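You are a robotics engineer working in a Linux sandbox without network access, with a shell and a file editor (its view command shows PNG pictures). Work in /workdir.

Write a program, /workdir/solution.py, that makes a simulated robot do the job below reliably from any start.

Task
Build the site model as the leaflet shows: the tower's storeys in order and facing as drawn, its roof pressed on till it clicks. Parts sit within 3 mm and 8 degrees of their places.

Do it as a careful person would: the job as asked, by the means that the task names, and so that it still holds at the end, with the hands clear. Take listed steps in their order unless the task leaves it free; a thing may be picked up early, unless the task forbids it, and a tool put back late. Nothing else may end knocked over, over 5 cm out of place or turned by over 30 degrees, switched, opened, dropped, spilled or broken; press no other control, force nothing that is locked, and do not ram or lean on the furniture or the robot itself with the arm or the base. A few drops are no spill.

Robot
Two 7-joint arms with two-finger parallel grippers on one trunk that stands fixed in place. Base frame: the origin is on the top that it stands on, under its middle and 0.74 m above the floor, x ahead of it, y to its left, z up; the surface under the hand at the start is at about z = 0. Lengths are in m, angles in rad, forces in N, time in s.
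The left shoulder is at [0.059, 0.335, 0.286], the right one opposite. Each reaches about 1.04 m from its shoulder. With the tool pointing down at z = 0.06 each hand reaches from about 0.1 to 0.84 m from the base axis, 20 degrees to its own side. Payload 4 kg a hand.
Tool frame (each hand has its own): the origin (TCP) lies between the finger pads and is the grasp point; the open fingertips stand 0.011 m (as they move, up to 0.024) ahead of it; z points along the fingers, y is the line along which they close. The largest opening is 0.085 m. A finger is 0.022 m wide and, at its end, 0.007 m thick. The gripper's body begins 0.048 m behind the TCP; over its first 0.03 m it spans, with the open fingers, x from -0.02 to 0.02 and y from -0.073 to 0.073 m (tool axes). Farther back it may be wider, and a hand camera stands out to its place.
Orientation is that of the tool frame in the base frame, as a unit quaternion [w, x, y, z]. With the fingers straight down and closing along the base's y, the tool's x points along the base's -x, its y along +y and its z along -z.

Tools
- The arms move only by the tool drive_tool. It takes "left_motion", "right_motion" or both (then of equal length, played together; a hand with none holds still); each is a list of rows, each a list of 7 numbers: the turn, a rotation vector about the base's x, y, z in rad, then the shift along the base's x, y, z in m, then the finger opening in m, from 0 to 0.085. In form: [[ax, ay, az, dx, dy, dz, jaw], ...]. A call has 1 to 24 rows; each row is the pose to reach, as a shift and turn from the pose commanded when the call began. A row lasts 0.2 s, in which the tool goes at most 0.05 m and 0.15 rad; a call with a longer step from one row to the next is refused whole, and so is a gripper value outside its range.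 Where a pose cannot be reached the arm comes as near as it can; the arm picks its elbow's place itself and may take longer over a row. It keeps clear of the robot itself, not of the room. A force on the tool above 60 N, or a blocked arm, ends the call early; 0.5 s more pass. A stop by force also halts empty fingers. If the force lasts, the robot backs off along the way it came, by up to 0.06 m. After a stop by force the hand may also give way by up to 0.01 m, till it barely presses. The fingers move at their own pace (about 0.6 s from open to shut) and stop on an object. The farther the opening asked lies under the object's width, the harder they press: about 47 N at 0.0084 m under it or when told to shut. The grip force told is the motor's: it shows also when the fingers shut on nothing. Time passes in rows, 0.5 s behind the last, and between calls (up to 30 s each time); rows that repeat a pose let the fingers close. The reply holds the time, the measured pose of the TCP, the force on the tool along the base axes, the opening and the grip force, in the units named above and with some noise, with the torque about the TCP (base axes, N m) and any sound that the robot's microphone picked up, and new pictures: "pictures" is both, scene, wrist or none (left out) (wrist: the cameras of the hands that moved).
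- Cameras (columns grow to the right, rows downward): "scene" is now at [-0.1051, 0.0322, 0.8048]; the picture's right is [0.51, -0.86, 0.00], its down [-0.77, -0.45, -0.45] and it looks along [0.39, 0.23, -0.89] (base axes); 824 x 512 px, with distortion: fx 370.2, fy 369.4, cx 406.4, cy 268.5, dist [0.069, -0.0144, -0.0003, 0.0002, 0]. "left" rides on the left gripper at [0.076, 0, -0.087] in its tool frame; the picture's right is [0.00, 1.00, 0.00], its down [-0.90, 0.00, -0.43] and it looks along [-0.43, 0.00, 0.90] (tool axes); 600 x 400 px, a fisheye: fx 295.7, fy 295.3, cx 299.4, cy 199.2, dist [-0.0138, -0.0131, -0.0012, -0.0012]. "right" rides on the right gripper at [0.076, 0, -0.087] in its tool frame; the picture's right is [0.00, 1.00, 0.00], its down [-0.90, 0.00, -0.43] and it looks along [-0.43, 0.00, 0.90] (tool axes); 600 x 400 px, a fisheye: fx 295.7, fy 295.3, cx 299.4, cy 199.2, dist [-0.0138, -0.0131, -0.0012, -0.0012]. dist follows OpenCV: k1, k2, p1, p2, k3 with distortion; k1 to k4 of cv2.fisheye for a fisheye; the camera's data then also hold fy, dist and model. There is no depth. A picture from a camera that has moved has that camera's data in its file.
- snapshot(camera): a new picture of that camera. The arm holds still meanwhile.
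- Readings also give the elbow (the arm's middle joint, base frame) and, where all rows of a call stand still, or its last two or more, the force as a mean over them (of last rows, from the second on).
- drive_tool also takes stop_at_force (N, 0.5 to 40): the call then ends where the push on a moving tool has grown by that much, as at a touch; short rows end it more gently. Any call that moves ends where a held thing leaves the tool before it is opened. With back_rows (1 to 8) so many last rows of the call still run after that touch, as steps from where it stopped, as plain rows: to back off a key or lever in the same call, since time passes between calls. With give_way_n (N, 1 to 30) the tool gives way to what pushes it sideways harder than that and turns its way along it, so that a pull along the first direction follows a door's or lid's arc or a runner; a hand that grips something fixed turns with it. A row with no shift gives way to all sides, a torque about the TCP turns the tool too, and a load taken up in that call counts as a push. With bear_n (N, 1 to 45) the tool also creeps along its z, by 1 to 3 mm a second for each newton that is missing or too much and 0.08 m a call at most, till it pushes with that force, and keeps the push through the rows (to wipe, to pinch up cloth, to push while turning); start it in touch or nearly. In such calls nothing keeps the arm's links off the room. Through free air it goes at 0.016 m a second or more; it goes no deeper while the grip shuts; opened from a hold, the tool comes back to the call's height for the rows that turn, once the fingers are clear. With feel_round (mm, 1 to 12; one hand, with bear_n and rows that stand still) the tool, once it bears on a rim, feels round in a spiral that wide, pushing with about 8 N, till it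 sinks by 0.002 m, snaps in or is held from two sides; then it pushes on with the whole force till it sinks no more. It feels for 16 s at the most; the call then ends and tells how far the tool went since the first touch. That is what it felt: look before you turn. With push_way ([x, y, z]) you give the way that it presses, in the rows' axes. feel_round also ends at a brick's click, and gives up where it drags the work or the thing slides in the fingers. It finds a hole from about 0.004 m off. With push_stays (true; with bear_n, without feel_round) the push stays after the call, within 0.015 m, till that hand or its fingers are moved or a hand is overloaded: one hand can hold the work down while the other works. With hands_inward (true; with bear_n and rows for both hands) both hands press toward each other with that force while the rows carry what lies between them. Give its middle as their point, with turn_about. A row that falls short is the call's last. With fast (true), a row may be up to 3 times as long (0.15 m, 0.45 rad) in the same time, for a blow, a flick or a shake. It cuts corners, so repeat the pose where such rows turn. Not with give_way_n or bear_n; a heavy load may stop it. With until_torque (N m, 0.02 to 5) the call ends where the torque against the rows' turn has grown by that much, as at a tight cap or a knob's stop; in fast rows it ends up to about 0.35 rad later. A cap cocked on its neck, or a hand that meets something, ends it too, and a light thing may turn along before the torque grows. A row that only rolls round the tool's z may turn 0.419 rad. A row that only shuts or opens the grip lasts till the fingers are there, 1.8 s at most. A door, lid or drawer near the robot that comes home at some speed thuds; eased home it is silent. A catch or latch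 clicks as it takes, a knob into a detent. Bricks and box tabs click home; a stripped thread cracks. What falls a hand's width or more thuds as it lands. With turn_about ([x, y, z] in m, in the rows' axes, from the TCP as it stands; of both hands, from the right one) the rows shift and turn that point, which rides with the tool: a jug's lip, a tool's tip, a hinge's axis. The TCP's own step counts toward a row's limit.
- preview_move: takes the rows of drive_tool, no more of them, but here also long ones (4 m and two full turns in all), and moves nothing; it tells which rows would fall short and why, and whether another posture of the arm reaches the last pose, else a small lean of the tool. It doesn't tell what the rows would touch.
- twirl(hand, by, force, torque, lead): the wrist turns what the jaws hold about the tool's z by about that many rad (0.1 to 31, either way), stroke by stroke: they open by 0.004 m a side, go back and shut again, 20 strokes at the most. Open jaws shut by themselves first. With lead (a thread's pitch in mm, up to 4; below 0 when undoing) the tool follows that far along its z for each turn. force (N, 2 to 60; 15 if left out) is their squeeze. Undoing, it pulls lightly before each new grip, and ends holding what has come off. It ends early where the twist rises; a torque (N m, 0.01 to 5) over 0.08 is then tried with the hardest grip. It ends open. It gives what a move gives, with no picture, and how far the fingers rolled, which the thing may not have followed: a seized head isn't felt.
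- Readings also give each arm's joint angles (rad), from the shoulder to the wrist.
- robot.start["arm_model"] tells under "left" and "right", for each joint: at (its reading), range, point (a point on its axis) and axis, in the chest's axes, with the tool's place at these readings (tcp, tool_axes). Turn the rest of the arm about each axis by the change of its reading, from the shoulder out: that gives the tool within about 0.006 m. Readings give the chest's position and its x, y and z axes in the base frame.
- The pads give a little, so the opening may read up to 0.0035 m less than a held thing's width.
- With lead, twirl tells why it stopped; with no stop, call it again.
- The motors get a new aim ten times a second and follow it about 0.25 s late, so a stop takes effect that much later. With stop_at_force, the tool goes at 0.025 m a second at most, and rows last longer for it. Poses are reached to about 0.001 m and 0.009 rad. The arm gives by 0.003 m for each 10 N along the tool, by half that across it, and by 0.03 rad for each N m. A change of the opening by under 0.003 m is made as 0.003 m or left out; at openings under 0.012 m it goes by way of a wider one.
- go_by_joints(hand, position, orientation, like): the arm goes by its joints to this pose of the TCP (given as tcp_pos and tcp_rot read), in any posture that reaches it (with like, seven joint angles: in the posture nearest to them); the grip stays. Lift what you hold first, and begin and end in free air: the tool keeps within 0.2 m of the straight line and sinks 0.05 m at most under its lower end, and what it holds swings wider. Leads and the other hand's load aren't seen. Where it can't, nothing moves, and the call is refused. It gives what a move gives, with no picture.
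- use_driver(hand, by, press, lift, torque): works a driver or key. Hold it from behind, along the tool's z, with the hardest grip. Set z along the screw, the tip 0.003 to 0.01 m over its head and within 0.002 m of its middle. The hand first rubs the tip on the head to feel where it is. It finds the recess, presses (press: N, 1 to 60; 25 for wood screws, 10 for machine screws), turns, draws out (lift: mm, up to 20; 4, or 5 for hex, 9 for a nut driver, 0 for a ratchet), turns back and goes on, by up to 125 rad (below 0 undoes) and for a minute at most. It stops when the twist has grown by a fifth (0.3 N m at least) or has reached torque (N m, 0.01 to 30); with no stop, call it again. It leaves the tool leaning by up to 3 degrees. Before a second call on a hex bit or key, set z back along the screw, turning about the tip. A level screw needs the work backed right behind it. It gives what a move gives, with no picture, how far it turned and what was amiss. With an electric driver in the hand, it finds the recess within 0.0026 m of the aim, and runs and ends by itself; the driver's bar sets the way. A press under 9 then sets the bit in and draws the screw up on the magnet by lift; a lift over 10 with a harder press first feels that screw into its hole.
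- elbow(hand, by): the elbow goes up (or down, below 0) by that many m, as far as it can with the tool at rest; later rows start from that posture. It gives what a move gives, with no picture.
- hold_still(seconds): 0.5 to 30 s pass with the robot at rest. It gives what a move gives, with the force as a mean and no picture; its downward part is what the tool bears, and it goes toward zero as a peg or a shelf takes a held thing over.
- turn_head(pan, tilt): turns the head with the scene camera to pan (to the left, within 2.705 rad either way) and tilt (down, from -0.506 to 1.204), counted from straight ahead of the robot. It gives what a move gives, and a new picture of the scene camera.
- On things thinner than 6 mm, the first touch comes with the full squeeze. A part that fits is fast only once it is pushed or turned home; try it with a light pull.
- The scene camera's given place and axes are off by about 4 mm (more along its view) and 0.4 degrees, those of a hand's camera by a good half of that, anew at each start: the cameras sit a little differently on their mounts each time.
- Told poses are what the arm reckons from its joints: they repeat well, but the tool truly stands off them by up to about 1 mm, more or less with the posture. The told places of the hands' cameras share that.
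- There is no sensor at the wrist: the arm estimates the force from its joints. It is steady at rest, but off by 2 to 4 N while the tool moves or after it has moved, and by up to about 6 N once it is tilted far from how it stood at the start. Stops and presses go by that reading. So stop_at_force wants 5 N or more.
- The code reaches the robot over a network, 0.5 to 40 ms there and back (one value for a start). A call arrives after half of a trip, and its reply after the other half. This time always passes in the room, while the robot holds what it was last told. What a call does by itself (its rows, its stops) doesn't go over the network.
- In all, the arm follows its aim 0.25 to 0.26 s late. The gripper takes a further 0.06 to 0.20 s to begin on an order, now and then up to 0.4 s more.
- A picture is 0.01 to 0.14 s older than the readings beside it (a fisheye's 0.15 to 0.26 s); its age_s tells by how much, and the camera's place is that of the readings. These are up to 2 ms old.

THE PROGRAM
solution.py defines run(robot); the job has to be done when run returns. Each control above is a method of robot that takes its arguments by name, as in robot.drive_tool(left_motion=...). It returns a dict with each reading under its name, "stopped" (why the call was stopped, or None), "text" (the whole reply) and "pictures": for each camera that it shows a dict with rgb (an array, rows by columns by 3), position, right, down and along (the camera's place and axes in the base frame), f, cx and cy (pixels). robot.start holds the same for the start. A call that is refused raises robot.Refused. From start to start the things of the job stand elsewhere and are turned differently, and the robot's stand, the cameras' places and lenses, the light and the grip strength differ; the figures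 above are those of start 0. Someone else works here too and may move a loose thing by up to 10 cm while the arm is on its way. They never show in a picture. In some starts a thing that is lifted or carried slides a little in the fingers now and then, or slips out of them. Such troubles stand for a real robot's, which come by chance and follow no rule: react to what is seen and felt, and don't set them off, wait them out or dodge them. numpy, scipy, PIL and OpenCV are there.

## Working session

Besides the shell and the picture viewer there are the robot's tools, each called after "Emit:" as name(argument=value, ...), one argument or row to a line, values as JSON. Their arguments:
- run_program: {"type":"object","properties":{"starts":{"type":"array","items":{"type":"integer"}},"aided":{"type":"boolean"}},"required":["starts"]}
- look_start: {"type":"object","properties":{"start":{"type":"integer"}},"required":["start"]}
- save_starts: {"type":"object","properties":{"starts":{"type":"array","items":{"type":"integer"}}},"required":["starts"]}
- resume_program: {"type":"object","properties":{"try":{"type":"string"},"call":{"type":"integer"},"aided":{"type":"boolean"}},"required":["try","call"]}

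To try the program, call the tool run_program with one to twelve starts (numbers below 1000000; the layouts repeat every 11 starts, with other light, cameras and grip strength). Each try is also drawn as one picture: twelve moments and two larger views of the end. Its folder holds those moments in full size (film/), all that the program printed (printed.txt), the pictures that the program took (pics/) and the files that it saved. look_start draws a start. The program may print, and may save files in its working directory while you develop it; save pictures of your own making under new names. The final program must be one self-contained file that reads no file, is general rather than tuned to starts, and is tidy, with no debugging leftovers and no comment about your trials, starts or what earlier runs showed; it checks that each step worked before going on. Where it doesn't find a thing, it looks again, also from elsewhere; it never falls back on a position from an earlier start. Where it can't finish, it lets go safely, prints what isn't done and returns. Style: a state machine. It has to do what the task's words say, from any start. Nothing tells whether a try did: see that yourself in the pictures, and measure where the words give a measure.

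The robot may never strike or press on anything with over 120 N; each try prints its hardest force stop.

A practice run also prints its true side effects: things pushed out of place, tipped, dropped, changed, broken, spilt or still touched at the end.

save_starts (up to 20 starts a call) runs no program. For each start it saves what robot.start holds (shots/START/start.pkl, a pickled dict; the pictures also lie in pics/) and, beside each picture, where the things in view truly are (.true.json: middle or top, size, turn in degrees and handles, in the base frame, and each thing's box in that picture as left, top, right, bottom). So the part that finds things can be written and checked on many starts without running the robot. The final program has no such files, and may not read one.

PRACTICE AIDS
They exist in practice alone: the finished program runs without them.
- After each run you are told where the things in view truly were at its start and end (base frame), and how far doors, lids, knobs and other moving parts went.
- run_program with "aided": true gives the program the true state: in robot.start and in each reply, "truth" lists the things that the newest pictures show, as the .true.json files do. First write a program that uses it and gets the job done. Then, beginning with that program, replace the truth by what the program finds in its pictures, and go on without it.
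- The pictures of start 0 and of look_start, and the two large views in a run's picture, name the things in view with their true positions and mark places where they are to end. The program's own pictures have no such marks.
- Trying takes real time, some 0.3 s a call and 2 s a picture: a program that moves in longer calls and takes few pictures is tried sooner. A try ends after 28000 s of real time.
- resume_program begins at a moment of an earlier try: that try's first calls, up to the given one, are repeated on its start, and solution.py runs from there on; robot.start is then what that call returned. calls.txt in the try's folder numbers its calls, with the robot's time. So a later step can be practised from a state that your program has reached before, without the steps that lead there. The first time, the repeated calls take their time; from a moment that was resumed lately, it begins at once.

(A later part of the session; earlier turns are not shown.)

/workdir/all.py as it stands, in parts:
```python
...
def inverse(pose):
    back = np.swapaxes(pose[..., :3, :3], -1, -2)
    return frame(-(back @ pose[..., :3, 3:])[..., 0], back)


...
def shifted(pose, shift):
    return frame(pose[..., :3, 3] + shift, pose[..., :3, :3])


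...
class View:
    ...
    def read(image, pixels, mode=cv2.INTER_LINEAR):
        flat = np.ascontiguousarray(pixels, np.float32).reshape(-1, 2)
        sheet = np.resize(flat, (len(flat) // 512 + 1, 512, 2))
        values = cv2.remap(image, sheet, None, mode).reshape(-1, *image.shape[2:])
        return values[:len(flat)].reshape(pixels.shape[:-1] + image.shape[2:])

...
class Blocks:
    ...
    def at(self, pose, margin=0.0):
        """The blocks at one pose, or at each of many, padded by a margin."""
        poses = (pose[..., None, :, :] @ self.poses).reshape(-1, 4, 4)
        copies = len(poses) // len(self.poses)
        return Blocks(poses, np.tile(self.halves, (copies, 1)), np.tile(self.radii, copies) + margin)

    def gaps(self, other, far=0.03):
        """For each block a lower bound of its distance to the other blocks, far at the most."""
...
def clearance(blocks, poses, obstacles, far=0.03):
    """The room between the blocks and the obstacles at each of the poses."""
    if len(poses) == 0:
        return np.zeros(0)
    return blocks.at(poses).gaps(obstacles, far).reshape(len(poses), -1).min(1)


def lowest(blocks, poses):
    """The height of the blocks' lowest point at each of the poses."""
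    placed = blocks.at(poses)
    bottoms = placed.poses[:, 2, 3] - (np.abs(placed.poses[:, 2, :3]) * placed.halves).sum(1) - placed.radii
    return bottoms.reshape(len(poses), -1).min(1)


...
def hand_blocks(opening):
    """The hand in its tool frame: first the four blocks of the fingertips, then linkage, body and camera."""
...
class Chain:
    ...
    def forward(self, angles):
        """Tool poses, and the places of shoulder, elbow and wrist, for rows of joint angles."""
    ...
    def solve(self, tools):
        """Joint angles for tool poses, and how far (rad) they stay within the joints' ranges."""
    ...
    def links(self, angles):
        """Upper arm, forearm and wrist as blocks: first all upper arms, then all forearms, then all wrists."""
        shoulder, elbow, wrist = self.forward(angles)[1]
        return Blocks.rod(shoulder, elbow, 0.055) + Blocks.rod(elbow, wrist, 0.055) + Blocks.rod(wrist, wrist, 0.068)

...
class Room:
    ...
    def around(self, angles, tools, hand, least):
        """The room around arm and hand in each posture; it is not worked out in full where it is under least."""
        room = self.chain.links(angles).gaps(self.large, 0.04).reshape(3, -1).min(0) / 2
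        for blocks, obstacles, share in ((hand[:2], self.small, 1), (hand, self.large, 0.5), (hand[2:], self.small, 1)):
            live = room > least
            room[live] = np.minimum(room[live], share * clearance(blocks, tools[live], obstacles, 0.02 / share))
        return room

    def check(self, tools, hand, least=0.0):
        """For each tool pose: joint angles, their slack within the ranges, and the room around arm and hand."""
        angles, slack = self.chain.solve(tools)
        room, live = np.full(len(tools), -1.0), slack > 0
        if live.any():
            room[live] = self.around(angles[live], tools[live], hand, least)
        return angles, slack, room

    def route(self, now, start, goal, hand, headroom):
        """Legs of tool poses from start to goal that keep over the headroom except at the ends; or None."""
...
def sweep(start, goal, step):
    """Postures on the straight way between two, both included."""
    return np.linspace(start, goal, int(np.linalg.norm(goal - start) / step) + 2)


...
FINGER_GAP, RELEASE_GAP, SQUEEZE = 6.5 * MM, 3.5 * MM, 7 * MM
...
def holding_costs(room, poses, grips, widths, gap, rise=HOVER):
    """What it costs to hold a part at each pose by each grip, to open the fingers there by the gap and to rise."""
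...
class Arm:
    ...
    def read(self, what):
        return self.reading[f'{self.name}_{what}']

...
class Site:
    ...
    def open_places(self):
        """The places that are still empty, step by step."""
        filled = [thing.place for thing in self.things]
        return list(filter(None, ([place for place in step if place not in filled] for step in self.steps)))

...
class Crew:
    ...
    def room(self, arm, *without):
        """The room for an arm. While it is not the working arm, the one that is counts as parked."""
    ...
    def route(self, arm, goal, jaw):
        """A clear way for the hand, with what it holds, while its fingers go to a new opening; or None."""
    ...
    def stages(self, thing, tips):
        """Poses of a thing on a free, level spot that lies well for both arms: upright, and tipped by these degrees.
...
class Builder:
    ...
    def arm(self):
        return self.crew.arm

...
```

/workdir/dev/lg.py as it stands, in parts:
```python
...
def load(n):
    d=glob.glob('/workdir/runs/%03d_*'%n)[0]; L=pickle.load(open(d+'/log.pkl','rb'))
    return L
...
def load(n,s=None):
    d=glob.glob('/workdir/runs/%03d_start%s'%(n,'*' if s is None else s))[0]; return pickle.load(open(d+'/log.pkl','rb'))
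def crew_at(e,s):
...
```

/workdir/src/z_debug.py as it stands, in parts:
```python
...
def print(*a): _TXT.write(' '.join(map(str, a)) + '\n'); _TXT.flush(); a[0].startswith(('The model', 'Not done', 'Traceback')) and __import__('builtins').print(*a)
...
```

View /workdir/v/a.png

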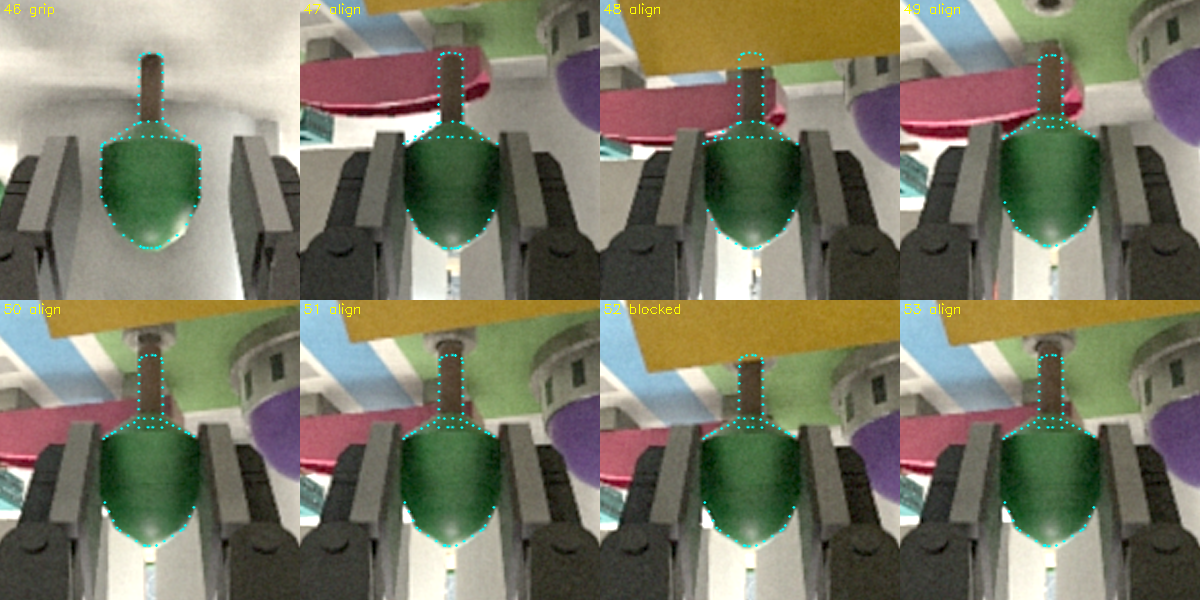

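```bash
cd /workdir && cat > /tmp/a.py <<'E'
exec(open('/workdir/dev/lg.py').read())
for n,s,name,t0 in ((21,36,'tree',450),(19,21,'white storey',458),(21,32,'white storey',593)):
    L=load(n,s); i=max(i for i,e in enumerate(L) if e['state']=='grip' and e['time']<t0); e=L[i]
    C=crew_at(e,s); S=C.site; t=[t for t in S.things if t.cur][0]; arm=C.arm
    pl=S.open_places()[0]
    if name=='tree':
        st=C.stages(t,()); grip=inverse(t.estimate.pose)@e['tool']
        c=holding_costs(C.room(arm,t),st,grip[None],np.array([.024]),RELEASE_GAP)[:,0]; print(c.min())
        st=C.stages(t,(28,90)); c=holding_costs(C.room(arm,t),st,grip[None],np.array([.024]),RELEASE_GAP)[:,0]; goal=shifted(st[np.argmin(c)]@grip,Z*.018)
    else:
        grip=inverse(t.estimate.pose)@e['tool']; goal=shifted(e['plate']@e['goal']@grip,Z*(.018+pl[0].entry))
    start=shifted(e['tool'],Z*.035); t.holder=arm; t.estimate.pose=inverse(grip); arm.held=t
    hand=hand_blocks(.024 if name=='tree' else .042)+t.kind.blocks.at(t.estimate.pose); room=C.room(arm)
    q=arm.chain.solve(np.array([start,goal]))[0]; print(n,s,q, start[:3,3],goal[:3,3])
    for h in (0,.02,.04,.06,.1,.15):
        T=shifted(start,Z*h)[None]; a,sl,r=room.check(T,hand); print('  h',h,'slack %.2f room %.1f'%(sl[0],r[0]*1e3),'links',arm.chain.links(a).gaps(room.large,.1)*1e3,'hand large %.0f small %.0f'%(clearance(hand,T,room.large,.1)[0]*1e3,clearance(hand,T,room.small,.1)[0]*1e3),'low %.0f'%(lowest(hand,T)[0]*1e3))
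    P=sweep(*q,.25); print('  direct room',(room.around(P,arm.chain.forward(P)[0],hand,-1)*1e3).round(),'low',(lowest(hand,arm.chain.forward(P)[0])*1e3).round())
    print('  route',room.route(q[0],start,goal,hand,.068) is not None)
E
python3 /tmp/a.py
```

```text
inf
21 36 [[ 1.31  0.89  0.    1.33 -0.24  1.12  0.36]
 [ 0.72  0.61  0.    2.04 -0.62  0.5  -0.16]] [ 0.13 -0.19  0.07] [ 0.31 -0.01  0.06]
  h 0 slack 0.71 room 5.7 links [78.49 54.66 41.66] hand large 11 small 24 low 35
  h 0.02 slack 0.74 room 0.6 links [78.49 58.8  46.01] hand large 1 small 39 low 55
  h 0.04 slack 0.75 room -2.9 links [78.49 59.05 46.05] hand large -6 small 57 low 75
  h 0.06 slack 0.70 room -4.7 links [78.49 59.1  46.1 ] hand large -9 small 76 low 95
  h 0.1 slack 0.61 room -5.5 links [78.49 59.2  46.2 ] hand large -11 small 100 low 135
  h 0.15 slack 0.49 room -1.9 links [78.49 59.33 46.33] hand large -4 small 100 low 185
  direct room [ 6. 20.  8. -1. -2. 20. 18.] low [35. 33. 31. 30. 29. 27. 26.]
  route False
19 21 [[ 1.53  0.74  0.    1.62  0.02  0.77  2.59]
 [ 1.27  1.04  0.    0.53 -0.    1.59  0.29]] [ 0.08 -0.18  0.06] [ 0.26 -0.31  0.19]
  h 0 slack 0.26 room 9.8 links [30.01 32.68 19.68] hand large 21 small 35 low 35
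  h 0.02 slack 0.26 room 9.7 links [30.01 32.36 19.36] hand large 21 small 53 low 55
  h 0.04 slack 0.26 room 9.5 links [30.01 32.05 19.05] hand large 20 small 63 low 75
  h 0.06 slack 0.26 room 9.4 links [30.01 31.73 18.73] hand large 20 small 68 low 95
  h 0.1 slack 0.26 room 8.6 links [30.01 31.1  18.1 ] hand large 17 small 90 low 135
  h 0.15 slack 0.25 room 8.7 links [30.01 30.32 17.32] hand large 18 small 100 low 185
  direct room [ 10.  -0.  -8. -12. -25. -31. -23. -21. -11.  -7.   6.  14.] low [ 35.  44.  54.  64.  75.  87.  99. 112. 125. 138. 151. 164.]
  route False
21 32 [[ 1.53  0.74  0.    1.6   0.01  0.8   2.6 ]
 [ 1.27  1.03  0.    0.53 -0.    1.58  0.3 ]] [ 0.08 -0.18  0.07] [ 0.26 -0.31  0.2 ]
  h 0 slack 0.25 room 8.2 links [29.72 29.47 16.47] hand large 19 small 36 low 36
  h 0.02 slack 0.25 room 8.1 links [29.72 29.16 16.16] hand large 19 small 54 low 56
  h 0.04 slack 0.25 room 7.9 links [29.72 28.85 15.85] hand large 19 small 64 low 76
  h 0.06 slack 0.25 room 7.8 links [29.72 28.54 15.54] hand large 19 small 69 low 96
  h 0.1 slack 0.25 room 7.5 links [29.72 27.92 14.92] hand large 17 small 91 low 136
  h 0.15 slack 0.25 room 7.1 links [29.72 27.15 14.15] hand large 18 small 100 low 186
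  direct room [  8.  -1.  -8. -12. -26. -31. -23. -20. -11.  -7.   6.  14.] low [ 36.  45.  54.  65.  76.  88. 100. 113. 125. 138. 151. 164.]
  route False
```

```bash
cd /workdir && wc -l src/*.py && cat src/m_build.py
```

```text
    95 src/a_geometry.py
   169 src/b_kit.py
   119 src/c_view.py
   150 src/d_fit.py
   117 src/e_hand.py
   112 src/f_parts.py
   158 src/g_arm.py
    69 src/h_plan.py
   184 src/i_find.py
   130 src/j_drive.py
   167 src/k_site.py
   219 src/l_crew.py
   374 src/m_build.py
   111 src/z_debug.py
  2174 total


# ------------------------------------------------------------------ the job

def way_out(tool):
    """The way up along which open fingers pass the sides of what they straddle."""
    return unit(Z - tool[:3, 1] * tool[2, 1])


class Builder:
    """The state machine. Each state is a method that returns the next one; None ends the job.

    find_bench > survey > choose > reach > grip > carry_over > align > insert > release > verify > choose
    and at last press > inspect > finish. search looks for a lost part, examine at one that lies oddly; set_down ends a
    carry to a free spot; recover and put_aside follow any trouble; give_up ends the job after too many attempts.
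    """

    MOST_ATTEMPTS = 16

    def __init__(self, robot):
        self.robot, self.crew = robot, Crew(robot)
        self.site = self.crew.site
        self.move = self.aim = self.seat = self.origin = None
        self.attempts = self.blocks = self.most_built = self.presses = 0
        self.clicked = False

    @property
    def arm(self):
        return self.crew.arm

    def run(self):
        state = self.find_bench
        while state:
            try:
                state = state()
            except (Trouble, self.robot.Refused) as trouble:
                print(f'{state.__name__}: {trouble}')
                if self.aim is not None and not isinstance(trouble, Slipped):
                    self.arm.shunned.append(self.aim)
                self.attempts, self.aim = self.attempts + 1, None
                state = self.finish if state == self.give_up else self.recover
            if state in (self.choose, self.recover) and self.attempts > self.MOST_ATTEMPTS + 4 * (state == self.recover):
                state = self.give_up

    def travel(self, goal, jaw=None):
        if not self.crew.travel(self.arm, goal, jaw):
            raise Trouble(f'the {self.arm.name} arm has no clear way')

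    def target(self, held, plate=None):
        """The tool pose that takes the part, which lies at held in the tool frame, to its goal."""
        move = self.move
        goal = (plate or self.site.bench.plate).pose @ move.goal if move.place else move.goal
        return goal @ inverse(held)

    def height(self):
        """How far the held part is above its seat."""
        return self.arm.tool[2, 3] - self.seat[2, 3]

    def sits(self, thing, views):
        """Whether a built-in thing is seen at its place, in these views or else from two other sides."""
        for bearing in (1.0, -1.0, None):
            if any(self.site.in_place(thing, view) for view in views):
                return True
            if bearing:
                views = self.crew.look_at(self.site.middle_of(thing), 0.24, bearing, 0.4) or views
        self.site.unbuild(thing, views[0])
        print(f'the {thing.kind.colour} part is not at its place')
        return False

    def note(self, what, value):
        pass

    # -- states

    def find_bench(self):
        """Find the plate in the pictures of the start, or else from the arms' parking poses."""
        crew, pictures = self.crew, self.robot.start['pictures']
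        views = [View(pictures['scene'])] + [arm.view(pictures[arm.name]) for arm in crew.arms]
        for arm in (*crew.arms, None):
            plate = best_of(list(filter(None, [find_plate([view], self.site.plate_shape) for view in views])))
            if plate:
                self.site.bench = Bench(Estimate(levelled(plate.pose, PLATE_TOP), plate.cov))
                return self.survey
            if arm:
                crew.park(arm)
                views = [arm.look(), View(self.robot.snapshot(camera='scene')['pictures']['scene'])]
        raise Trouble('the plate is not in sight')

    def survey(self):
        """Look over the bench with the nearer arm: board, leaflets and parts."""
        crew, site, bench = self.crew, self.site, self.site.bench
        views = crew.use(min(crew.arms, key=lambda arm: np.linalg.norm(bench.board[:3, 3] - arm.chain.foot)))
        bench.board = Bench(bench.plate).board
        side = np.sign((carry(self.arm.tool, 0.2 * X) - bench.board[:3, 3])[1]) or 1
        for x, y in ((-0.2, 0.22), (0.03, 0.28), (0.06, 0), (0.03, -0.28), (-0.2, -0.22)):
            views += crew.look_at(carry(bench.board, (x, side * y, 0)), 0.33)
        bench.measure(views, site.bodies())
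        site.hunt(views)
        return self.choose

    def choose(self):
        """Plan the move for the leaflet's next step."""
        crew, site, self.aim = self.crew, self.site, None
        steps, built = site.open_places(), sum(bool(thing.place) for thing in site.things)
        if built > self.most_built:
            self.most_built, self.attempts = built, 0
            for arm in crew.arms:
                arm.shunned = []
        self.attempts += 1
        if not steps:
            return self.inspect if self.clicked or self.presses >= 3 else self.press
        things = site.loose(steps[0][0].kind)
        if not things:
            return self.search
        move = crew.plan(things, steps[0], FINGER_GAP)
        if not (move and move.thing.estimate.upright) and not all(thing.examined for thing in things):
            return self.examine
        move = move or crew.plan(things, steps[0], RELEASE_GAP) or crew.clearing(things, steps[0])
        if not move:
            for thing in things:
                thing.examined = False
            raise Trouble(f'there is no way to take the {steps[0][0].kind}')
        self.move = move
        return self.reach

    def examine(self):
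        """The parts that are needed next seem toppled or out of grasp: look at each from two sides."""
        crew, site = self.crew, self.site
        for thing in site.loose(site.open_places()[0][0].kind):
            middle, thing.examined = site.middle_of(thing), True
            views = crew.look_at(middle, 0.2, -0.8, 0.45) + crew.look_at(middle, 0.2, 0.8, 0.45)
            if views and not site.sight(thing, views):
                site.hunt(views)
        return self.choose

    def search(self):
        """Look for the part that is needed next, all over the bench."""
        site = self.site
        name = site.open_places()[0][0].kind
        for x, y in ((0, 0), (0, 0.27), (-0.22, 0.25), (-0.22, -0.25), (0, -0.27), (0.1, -0.4), (0.1, 0.4), (-0.15, 0)):
            for view in self.crew.look_at(carry(site.bench.board, (x, y, 0)), 0.3):
                site.sight_plate(view)
                site.review(view)
            if site.loose(name):
                return self.choose
        self.attempts += 3
        self.crew.use(self.crew.other(self.arm))
        raise Trouble(f'the {name} is not to be found')

    def reach(self):
        """Hover over the part and look at it closely; plan anew if it is not as it was thought to be."""
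        move, site = self.move, self.site
        self.crew.use(move.arm)
        self.aim = move.pick
        self.travel(shifted(self.aim, way_out(self.aim) * HOVER), opened(move.width, move.gap))
        view = self.arm.look()
        site.sight_plate(view)
        there = site.sight(move.thing, [view])
        site.review(view, move.thing)
        if not there:
            print(f'the {move.kind.colour} part is not where it was')
            return self.choose
        change = difference(move.pick, self.aim)
        hand = hand_blocks(move.width)[:3] + hand_blocks(self.arm.jaw)
        room_left = self.crew.room(self.arm, move.thing).check(move.pick[None], hand)[2][0]
        if np.linalg.norm(change[:3]) > 8 * MM or np.linalg.norm(change[3:]) > 12 * DEG or room_left < 0.5 * MM:
            return self.choose
        return self.grip

    def grip(self):
        """Go down around the part, close the fingers and lift it."""
        move, thing, arm = self.move, self.move.thing, self.arm
        arm.go(shifted(move.pick, way_out(move.pick) * (HOVER - 0.008)))
        if arm.feel(move.pick, 10) and arm.feel(move.pick, 10) and arm.off(move.pick) > 3 * MM:
            raise Trouble('the fingers met something on their way down')
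        if not self.site.confirm(thing, arm.look()):
            raise Trouble('the part is not between the fingers')
        seen = Estimate(thing.estimate.pose @ move.twin, thing.estimate.cov).moved(inverse(arm.tool))
        arm.set_jaw(move.width - SQUEEZE)
        if not arm.holds(move.width):
            raise Trouble('the fingers did not close on the part')
        lift = 0.035
        if move.place:
            above = thing.estimate.pose[:3, 3] - (self.site.bench.plate.pose @ move.place.pose)[:3, 3]
            if np.linalg.norm(above[:2]) < 5 * MM:
                lift = max(lift, move.place.entry + 0.018 - above[2])
        squared = nudged(inverse(move.grip), difference(seen.pose, inverse(move.grip)) * (1, 0, 1, 0, 1, 0))
        thing.estimate = Estimate(squared, seen.cov + spread((0.4, 1, 0.4), (0.6, 0.4, 0.6)))
        thing.holder, arm.held, arm.snapped = arm, thing, False
        self.origin, self.blocks = self.site.pose_of(thing), 0
        arm.go(shifted(arm.tool, Z * lift), 0.012)
        return self.carry_over

    def carry_over(self):
        move = self.move
        self.aim = self.target(move.thing.estimate.pose)
        self.travel(shifted(self.aim, Z * (0.018 + (move.place.entry if move.place else 0))))
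        return self.align if move.place else self.set_down

    def held_pose(self, view):
        """Where the part lies in the tool frame now."""
        if not self.arm.holds(self.move.width):
            raise Slipped('the part is no longer between the fingers')
        return inverse(self.arm.tool) @ self.site.sight_held(self.move.thing, view).pose

    def set_down(self):
        """Stand the part on its free spot."""
        arm = self.arm
        self.seat = self.target(self.held_pose(arm.look()))
        arm.go(shifted(self.seat, Z * 0.008))
        while arm.feel(shifted(self.seat, -Z * 0.004), 6, 0.002) and self.height() > 3 * MM and self.blocks < 3:
            self.blocks += 1
        self.move.thing.regrips += 1
        return self.release

    def align(self):
        """Bring the part over its seat, by pictures that show both."""
        arm, move = self.arm, self.move
        for height in (5 * MM, 3 * MM, 3 * MM):
            view = arm.look()
            held, plate = self.held_pose(view), self.site.sight_plate(view)
            if plate is None:
                raise Trouble('the plate is not in sight')
            self.seat = self.target(held, plate)
            change = difference(self.seat, self.aim)
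            if np.linalg.norm(change[:3]) > 6 * MM or np.linalg.norm(change[3:]) > 5 * DEG:
                cost = holding_costs(self.crew.room(arm), (self.seat @ held)[None], inverse(held)[None],
                                     np.array([move.width]), RELEASE_GAP, max(HOVER, move.place.entry + 0.02))
                self.attempts += 1
                if not np.isfinite(cost).all() or self.attempts > self.MOST_ATTEMPTS:
                    raise Trouble('the part cannot be seated as it is held now')
                return self.carry_over
            goal = shifted(self.seat, Z * (move.place.entry + height))
            change = difference(goal, arm.tool)
            self.note('aligning', None)
            arm.go(goal, 0.01)
            if np.linalg.norm(change[:2]) < 1.2 * MM and np.linalg.norm(change[3:]) < DEG and abs(change[2]) < 4 * MM:
                break
        return self.insert

    def insert(self):
        """Lower the part into its seat. If it catches on the rim, aim anew; from the second time, feel round first."""
        arm, place = self.arm, self.move.place
        for force in (6, 8):
            if self.height() > place.inside:
                touched = arm.feel(shifted(self.seat, Z * max(place.entry - 12 * MM, -3 * MM)), force, 0.002)
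                self.note('probe', touched)
        if self.height() > place.inside and self.blocks:
            self.note('blocked', arm.look())
            arm.play([arm.tool], bear_n=8, feel_round=1 + self.blocks / 2, push_way=[0, 0, -1])
            self.note('felt', None)
        if self.height() > place.inside:
            self.note('blocked', arm.look())
            self.blocks += 1
            arm.rise(place.entry + 4 * MM - self.height())
            if self.blocks > 4:
                raise Trouble('the part does not go into its seat')
            return self.align
        for force in (8, 12, 16):
            if self.height() > place.proud + 1.5 * MM:
                touched = arm.feel(shifted(self.seat, -Z * 4 * MM), force)
                self.note('down', touched)
        self.note('seated', arm.look())
        return self.release

    def release(self):
        move, arm = self.move, self.arm
        arm.set_jaw(opened(move.width, RELEASE_GAP))
        move.thing.estimate = move.thing.estimate.loosened(spread(1, 2)).moved(arm.tool)
        move.thing.holder, move.thing.place, arm.held, self.aim = None, move.place, None, None
        if move.place and move.place.proud:
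            self.clicked, self.presses = arm.snapped, 0
        arm.go(shifted(arm.tool, Z * max(0.045, move.place.entry + 0.012 if move.place else 0)), 0.012)
        return self.verify

    def verify(self):
        """See whether the part stayed as it was put."""
        thing, views = self.move.thing, [self.arm.look()]
        if thing.place:
            self.sits(thing, views)
        else:
            self.site.sight(thing, views)
        return self.choose

    def press(self):
        """Set the fingertips on the roof and press till it clicks."""
        site = self.site
        roof = next(thing for thing in site.things if thing.place.proud)
        arm, tool = self.crew.pressing(roof)
        self.crew.use(arm)
        self.aim = site.pose_of(roof) @ tool
        self.travel(shifted(self.aim, Z * 0.03), STRADDLE)
        site.sight_plate(arm.look())
        self.seat, arm.snapped = site.pose_of(roof) @ tool, False
        arm.go(shifted(self.seat, Z * 0.024))
        for force in (8, 10):
            if self.height() > roof.place.inside:
                arm.feel(shifted(self.seat, -Z * 2 * MM), force, 0.003)
                self.note('on roof', None)
        for force in (18, 27, 36, 45):
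            if not arm.snapped and self.height() < roof.place.inside:
                arm.play([arm.tool] * 10, bear_n=force, push_way=[0, 0, -1])
                self.note('pressed', None)
        self.clicked, self.presses, self.aim = arm.snapped, self.presses + 1, None
        arm.rise(HOVER + 0.015)
        self.sits(roof, [arm.look()])
        return self.choose

    def inspect(self):
        """A last look at all that could have been knocked from its place."""
        views = self.crew.look_at(self.site.bench.plate.pose[:3, 3], 0.32) or [self.arm.look()]
        exposed = [thing for thing in self.site.things if 'storey' not in thing.place.kind]
        return self.finish if all(self.sits(thing, views) for thing in exposed) else self.choose

    def recover(self):
        """After any trouble: get the hand clear, and see how things lie now."""
        arm, site = self.arm, self.site
        if site.bench is None or arm is None or not arm.calibrated and not site.things:
            return self.find_bench
        if arm.held and arm.holds(self.move.width):
            return self.put_aside
        spot = arm.tool[:3, 3] * (1, 1, 0)
        if arm.held:
            site.things.remove(arm.held)
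            arm.held = None
        if self.move and arm.jaw < opened(self.move.width, RELEASE_GAP):
            arm.set_jaw(opened(self.move.width, RELEASE_GAP))
        arm.rise(HOVER)
        for view in self.crew.look_at(spot, 0.26) or [arm.look()]:
            site.sight_plate(view)
            site.review(view)
        return self.choose

    def put_aside(self):
        """Set the held part down on a free spot, or else back where it was, to take it anew."""
        arm, move = self.arm, self.move
        if move.place and self.seat is not None and np.linalg.norm((arm.tool - self.seat)[:2, 3]) < 0.01:
            arm.rise(move.place.entry + 0.018 - self.height())
        stages, grip = self.crew.stages(move.thing, (28, 90)), inverse(move.thing.estimate.pose)
        costs = holding_costs(self.crew.room(arm), stages, grip[None], np.array([move.width]), RELEASE_GAP)[:, 0]
        best = np.argsort(costs + 8 * np.sqrt(np.abs(1 - stages[:, 2, 2])))[:3]
        for goal in (*stages[best[np.isfinite(costs[best])]], self.origin):
            if self.crew.route(arm, shifted(goal @ grip, Z * 0.018), arm.jaw):
                move.place, move.goal, self.blocks = None, goal, 0
                return self.carry_over
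        return self.give_up

    def give_up(self):
        """Lower what is held till it rests, and let go."""
        arm = self.arm
        if arm and arm.held:
            arm.feel(shifted(arm.tool, -Z * arm.tool[2, 3]), 6)
            arm.set_jaw(opened(self.move.width, RELEASE_GAP))
            self.site.things.remove(arm.held)
            arm.held = None
            arm.rise(HOVER)
        return self.finish

    def finish(self):
        """Take the hand clear and tell how the job stands."""
        try:
            if self.arm:
                self.crew.park(self.arm)
        except (Trouble, self.robot.Refused) as trouble:
            print(trouble)
        missing = [place.kind for step in self.site.open_places() for place in step]
        if missing:
            print('Not done: ' + ', '.join(missing))
        else:
            print('The model is built.' if self.clicked else 'Not done: the roof is on, but it did not click.')


def run(robot):
    Builder(robot).run()
```

```bash
cd /workdir && cat src/l_crew.py
```

```text
# ------------------------------------------------------------------ both arms

class Move:
    """One carry of a thing: by which arm and grip, from which twin of its pose, with what gap beside it, and where to.

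    The goal is told in the plate's frame if there is a place, else in the base frame.
    """

    def __init__(self, thing, arm, index, twin, gap, place, goal, cost):
        self.thing, self.kind, self.arm, self.gap, self.cost = thing, thing.kind, arm, gap, cost
        self.grip, self.width = thing.kind.grips[0][index], thing.kind.grips[1][index]
        self.twin, self.place, self.goal = twin, place, goal

    @property
    def pick(self):
        return self.thing.estimate.pose @ self.twin @ self.grip


def cheapest(moves):
    return min(moves, key=lambda move: move.cost)


class Crew:
    """The two arms, of which one works while the other is parked: their ways, their views and their grips."""

    HEADROOM = 0.068
    SWITCH = 1.2

    def __init__(self, robot):
        self.arms = [Arm(robot, name) for name in ('left', 'right')]
        self.site = Site([arm.chain for arm in self.arms])
        self.arm = None

    def other(self, arm):
        return self.arms[arm is self.arms[0]]

    def room(self, arm, *without):
        """The room for an arm. While it is not the working arm, the one that is counts as parked."""
        site, other = self.site, self.other(arm)
        tool, angles = other.tool, other.angles[None]
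        if other is self.arm:
            tool = self.parking(other)
            angles = other.chain.solve(tool[None])[0]
        small = site.bench.small_blocks() if site.bench else Blocks.of((-2000, 2000), (-2000, 2000), (-100, 0))
        for thing in site.things:
            if thing not in without and not thing.holder:
                small += thing.kind.blocks.at(site.pose_of(thing))
        large = (head_blocks() + other.chain.pedestal() + other.chain.links(angles).at(np.eye(4), 0.015)
                 + Blocks.of((-100, 100), (-80, 80), (-310, 25), 50, tool))
        return Room(arm.chain, small, large + site.bench.large_blocks() if site.bench else large, arm.shunned)

    def route(self, arm, goal, jaw):
        """A clear way for the hand, with what it holds, while its fingers go to a new opening; or None."""
        hand = hand_blocks(min(arm.opening, WIDEST))
        if arm.held:
            hand += arm.held.kind.blocks.at(arm.held.estimate.pose)
        elif abs(jaw - arm.opening) > 5 * MM:
            hand += hand_blocks(jaw)[:12]
        return self.room(arm).route(arm.angles, arm.tool, goal, hand, self.HEADROOM if self.site.bench else 0.2)

    def travel(self, arm, goal, jaw=None):
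        """Take the hand to a pose in free air. Tells whether there was a way."""
        arm.raise_elbow()
        if abs(arm.angles[2]) > 1.7:
            arm.unwind()
        legs = self.route(arm, goal, jaw or arm.jaw)
        if legs:
            arm.jaw = jaw or arm.jaw
            arm.follow(legs, 0.03 if arm.held else 0.045)
        return bool(legs)

    def parking(self, arm):
        """A pose high up and to the arm's own side, as far as the walls allow."""
        foot = arm.chain.foot
        middle = self.site.bench.board[1, 3] if self.site.bench else -foot[1]
        aside = np.clip(1.7 * foot[1], middle - 0.62, middle + 0.62) - foot[1]
        bearing = np.arcsin(aside / 0.3)
        return frame(foot + (0.3 * np.cos(bearing), aside, 0.45), turn(Z * bearing) @ turn(X * np.pi))

    def park(self, arm):
        goal = self.parking(arm)
        if np.linalg.norm(difference(goal, arm.tool)[:3]) > 0.02 and not self.travel(arm, goal):
            raise Trouble(f'the {arm.name} arm has no clear way to park')

    def use(self, arm):
        """Make this arm the working one, with its camera calibrated. Gives the views that this took."""
        if arm is not self.arm:
            self.park(self.other(arm))
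            self.arm = arm
        return [] if arm.calibrated else self.calibrate_camera()

    def look_at(self, point, distance, bearing=None, slant=0.0):
        """A view of a point from above, or at about that slant, in a list; it is empty if the hand cannot get there.

        bearing, counted from the arm's own direction, is the side of the hand on which the camera should be.
        """
        arm, room = self.arm, self.room(self.arm)
        yaw, pitch, roll = box(np.arange(-180, 180, 15), np.arange(-45, 31, 15), (-20, 0, 20)).T * DEG
        axes = turn(yaw[:, None] * Z) @ turn(pitch[:, None] * Y) @ turn((roll + np.pi)[:, None] * X)
        sight = axes @ unit(np.array([-0.3, 0, 0.95]))
        tools = frame(point - distance * sight - axes @ CAMERA, axes)
        angles, slack, room_left = room.check(tools, hand_blocks(WIDEST), 0.014)
        cost = (3 * (np.arccos(-sight[:, 2]) - slant) ** 2 + ramp(slack, 0.3, 0) + np.abs(roll)
                + 0.25 * np.abs(angles - arm.chain.solve(arm.tool[None])[0]).max(1))
        if bearing is not None:
            cost += 2 * (1 - np.cos(yaw - bearing - np.arctan2(*(point - arm.chain.foot)[1::-1])))
        cost[(room_left < 0.014) | (tools[:, 2, 3] < self.HEADROOM + 0.025)] = np.inf
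        for k in np.argsort(cost)[:4]:
            if np.isfinite(cost[k]) and self.travel(arm, tools[k], WIDEST):
                return [arm.look()]
        return []

    def calibrate_camera(self):
        """Look at the plate from three sides to learn how the working arm's camera sits on its mount."""
        arm, site = self.arm, self.site
        views, fits = [], []
        side = np.sign(np.cross(site.bench.plate.pose[:3, 3] - arm.chain.foot, arm.tool[:3, 0])[2]) or 1
        for bearing, distance in ((1.7, 0.3), (0, 0.27), (-1.7, 0.3), (-0.8, 0.34), (0.8, 0.34)):
            for view in self.look_at(site.bench.plate.pose[:3, 3], distance, side * bearing) if len(views) < 3 else []:
                if site.sight_plate(view, spread(5, 2)):
                    views.append(view)
                    fits.append(site.sight_plate(view, spread(5, 2)))
        if len(views) < 2 or not all(fits):
            raise Trouble('the plate is not in sight')
        arm.mount, pose = calibrate(views, fits)
        arm.calibrated = True
        site.bench.plate = Estimate(levelled(pose, pose[2, 3]), spread(0.5, 0.1))
        for view in views:
            view.remount(arm.mount)
        return views

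    def picks(self, arm, thing, gap):
        """For each grip what it costs this arm to take the thing by it, and from which twin of its pose."""
        here = arm.chain.solve(arm.tool[None])[0]
        cost, twins = grip_costs(self.room(arm, thing), thing.kind, thing.estimate.pose, gap, here=here)
        return cost + thing.kind.grips[2] + self.SWITCH * (arm is not self.arm), twins

    def plan(self, things, places, gap):
        """The best move toward filling the hardest of the places, by way of a regrip if need be; or None."""
        kind, plate = things[0].kind, self.site.bench.plate.pose
        puts, moves = {place: {} for place in places}, {place: [] for place in places}
        for arm in (self.arm, self.other(self.arm)):
            room, picks = self.room(arm, *things), [self.picks(arm, thing, gap) for thing in things]
            for place in places:
                cost, goals = grip_costs(room, kind, plate @ place.pose, RELEASE_GAP, max(HOVER, place.entry + 0.02))
                put = cost + view_costs(kind)
                puts[place][arm] = put + kind.grips[2]
                for thing, (pick, twins) in zip(things, picks):
                    k = np.argmin(pick + put)
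                    moves[place].append(Move(thing, arm, k, twins[k], gap, place, place.pose @ goals[k], pick[k] + put[k]))
            best = max((cheapest(moves[place]) for place in places), key=lambda move: move.cost)
            if best.cost < 3.5:
                break
        if best.cost > 6 and np.isfinite(list(puts[best.place].values())).any():
            best = cheapest([best] + [move for thing in things for move in self.regrips(thing, gap, puts[best.place])])
        return best if np.isfinite(best.cost) else None

    def clearing(self, things, places):
        """A move that takes a loose part away from beside the things or their places; or None."""
        site = self.site
        needed = [site.middle_of(thing) for thing in things] + [(site.bench.plate.pose @ at.pose)[:3, 3] for at in places]
        away = {other: np.linalg.norm(site.middle_of(other) - needed, axis=1).min()
                for other in site.loose() if other not in things}
        for other in sorted(away, key=away.get):
            if away[other] < 0.12:
                move = cheapest(self.regrips(other, RELEASE_GAP, {}))
                if np.isfinite(move.cost):
                    return move
        return None

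    def pressing(self, roof):
        """An arm, and a tool pose in the roof's frame that sets its fingertips on both sides of the mast."""
        yaw, pitch, _ = box(np.arange(0, 360, 90), np.arange(-32, 33, 8), (0,)).T * DEG
        axes = turn(yaw[:, None] * Z) @ turn(pitch[:, None] * Y) @ turn(X * np.pi)
        edges = 11 * MM * np.sign(pitch)[:, None] * X + fingertip(STRADDLE) * Z
        tools = frame(ROOF_TOP * MM * Z - np.einsum('nij,nj->ni', axes, edges), axes)
        pose = self.site.pose_of(roof)
        for arm in (self.arm, self.other(self.arm)):
            costs = holding_costs(self.room(arm, roof), pose[None], tools, np.full(len(tools), STRADDLE), 0)[0]
            costs += 0.15 * np.abs(arm.chain.solve(pose @ tools)[0] - arm.angles).max(1)
            if np.isfinite(costs.min()):
                return arm, tools[np.argmin(costs)]
        raise Trouble('there is no way to press the roof')

    def regrips(self, thing, gap, puts):
        """For each arm the best move that sets a thing down on a free spot, from where it can be taken better."""
        kind, tips = thing.kind, (90, 110) if thing.estimate.pose[2, 2] < -0.85 else (28, 90)
        stages = self.stages(thing, () if thing.estimate.upright else tips)
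        upward = stages[:, 2, 2]
        onward = np.where(upward > 0.85, 30.0, 40.0)
        for arm, put in puts.items():
            costs = stage_costs(self.room(arm, thing), kind, stages, put, FINGER_GAP)
            onward = np.minimum(onward, costs.min(1) + self.SWITCH * (arm is not self.arm))
        onward += 4 * (upward < 0.99)
        for arm in self.arms:
            pick, twins = self.picks(arm, thing, gap)
            total = stage_costs(self.room(arm, thing), kind, stages, pick, RELEASE_GAP) + onward[:, None]
            stage, k = np.unravel_index(np.argmin(total), total.shape)
            yield Move(thing, arm, k, twins[k], gap, None, stages[stage], total[stage, k] + 1.5 + thing.regrips)

    def stages(self, thing, tips):
        """Poses of a thing on a free, level spot that lies well for both arms: upright, and tipped by these degrees.

        Let go on an edge, it settles on the nearest face.
        """
        bench, kind = self.site.bench, thing.kind
        points = carry(bench.board, box(np.arange(-185, 126, 10), np.arange(-400, 401, 10), (0,)) * MM)
        beyond = bench.off_board(points).max(1)
        points[beyond > 0, 2] = bench.table
        points = points[np.abs(beyond) > 0.75 * kind.shape.radius + 5 * MM]
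        room, probes = self.room(self.arm, thing), Blocks.rod(points + 0.02 * Z, points + 0.02 * Z, 0)
        free = np.minimum(probes.gaps(room.small[2:], 0.11), probes.gaps(room.large, 0.2) - 0.06)
        reach = np.linalg.norm(points[:, None, :2] - [arm.chain.foot[:2] for arm in self.arms], axis=2)
        spot = points[np.argmax(free - 0.3 * np.abs(reach.min(1) - 0.36) - 0.5 * np.maximum(reach.max(1) - 0.68, 0))]
        bearings = turn(np.arange(0, 360, 15)[:, None] * DEG * Z)
        rests = [turn(tip * DEG * axis) for tip in tips if kind.steady or tip > 45 for axis in (X, -X, Y, -Y)]
        return np.concatenate([kind.lying(bearings @ rest, *spot) for rest in (np.eye(3), *rests)])
```

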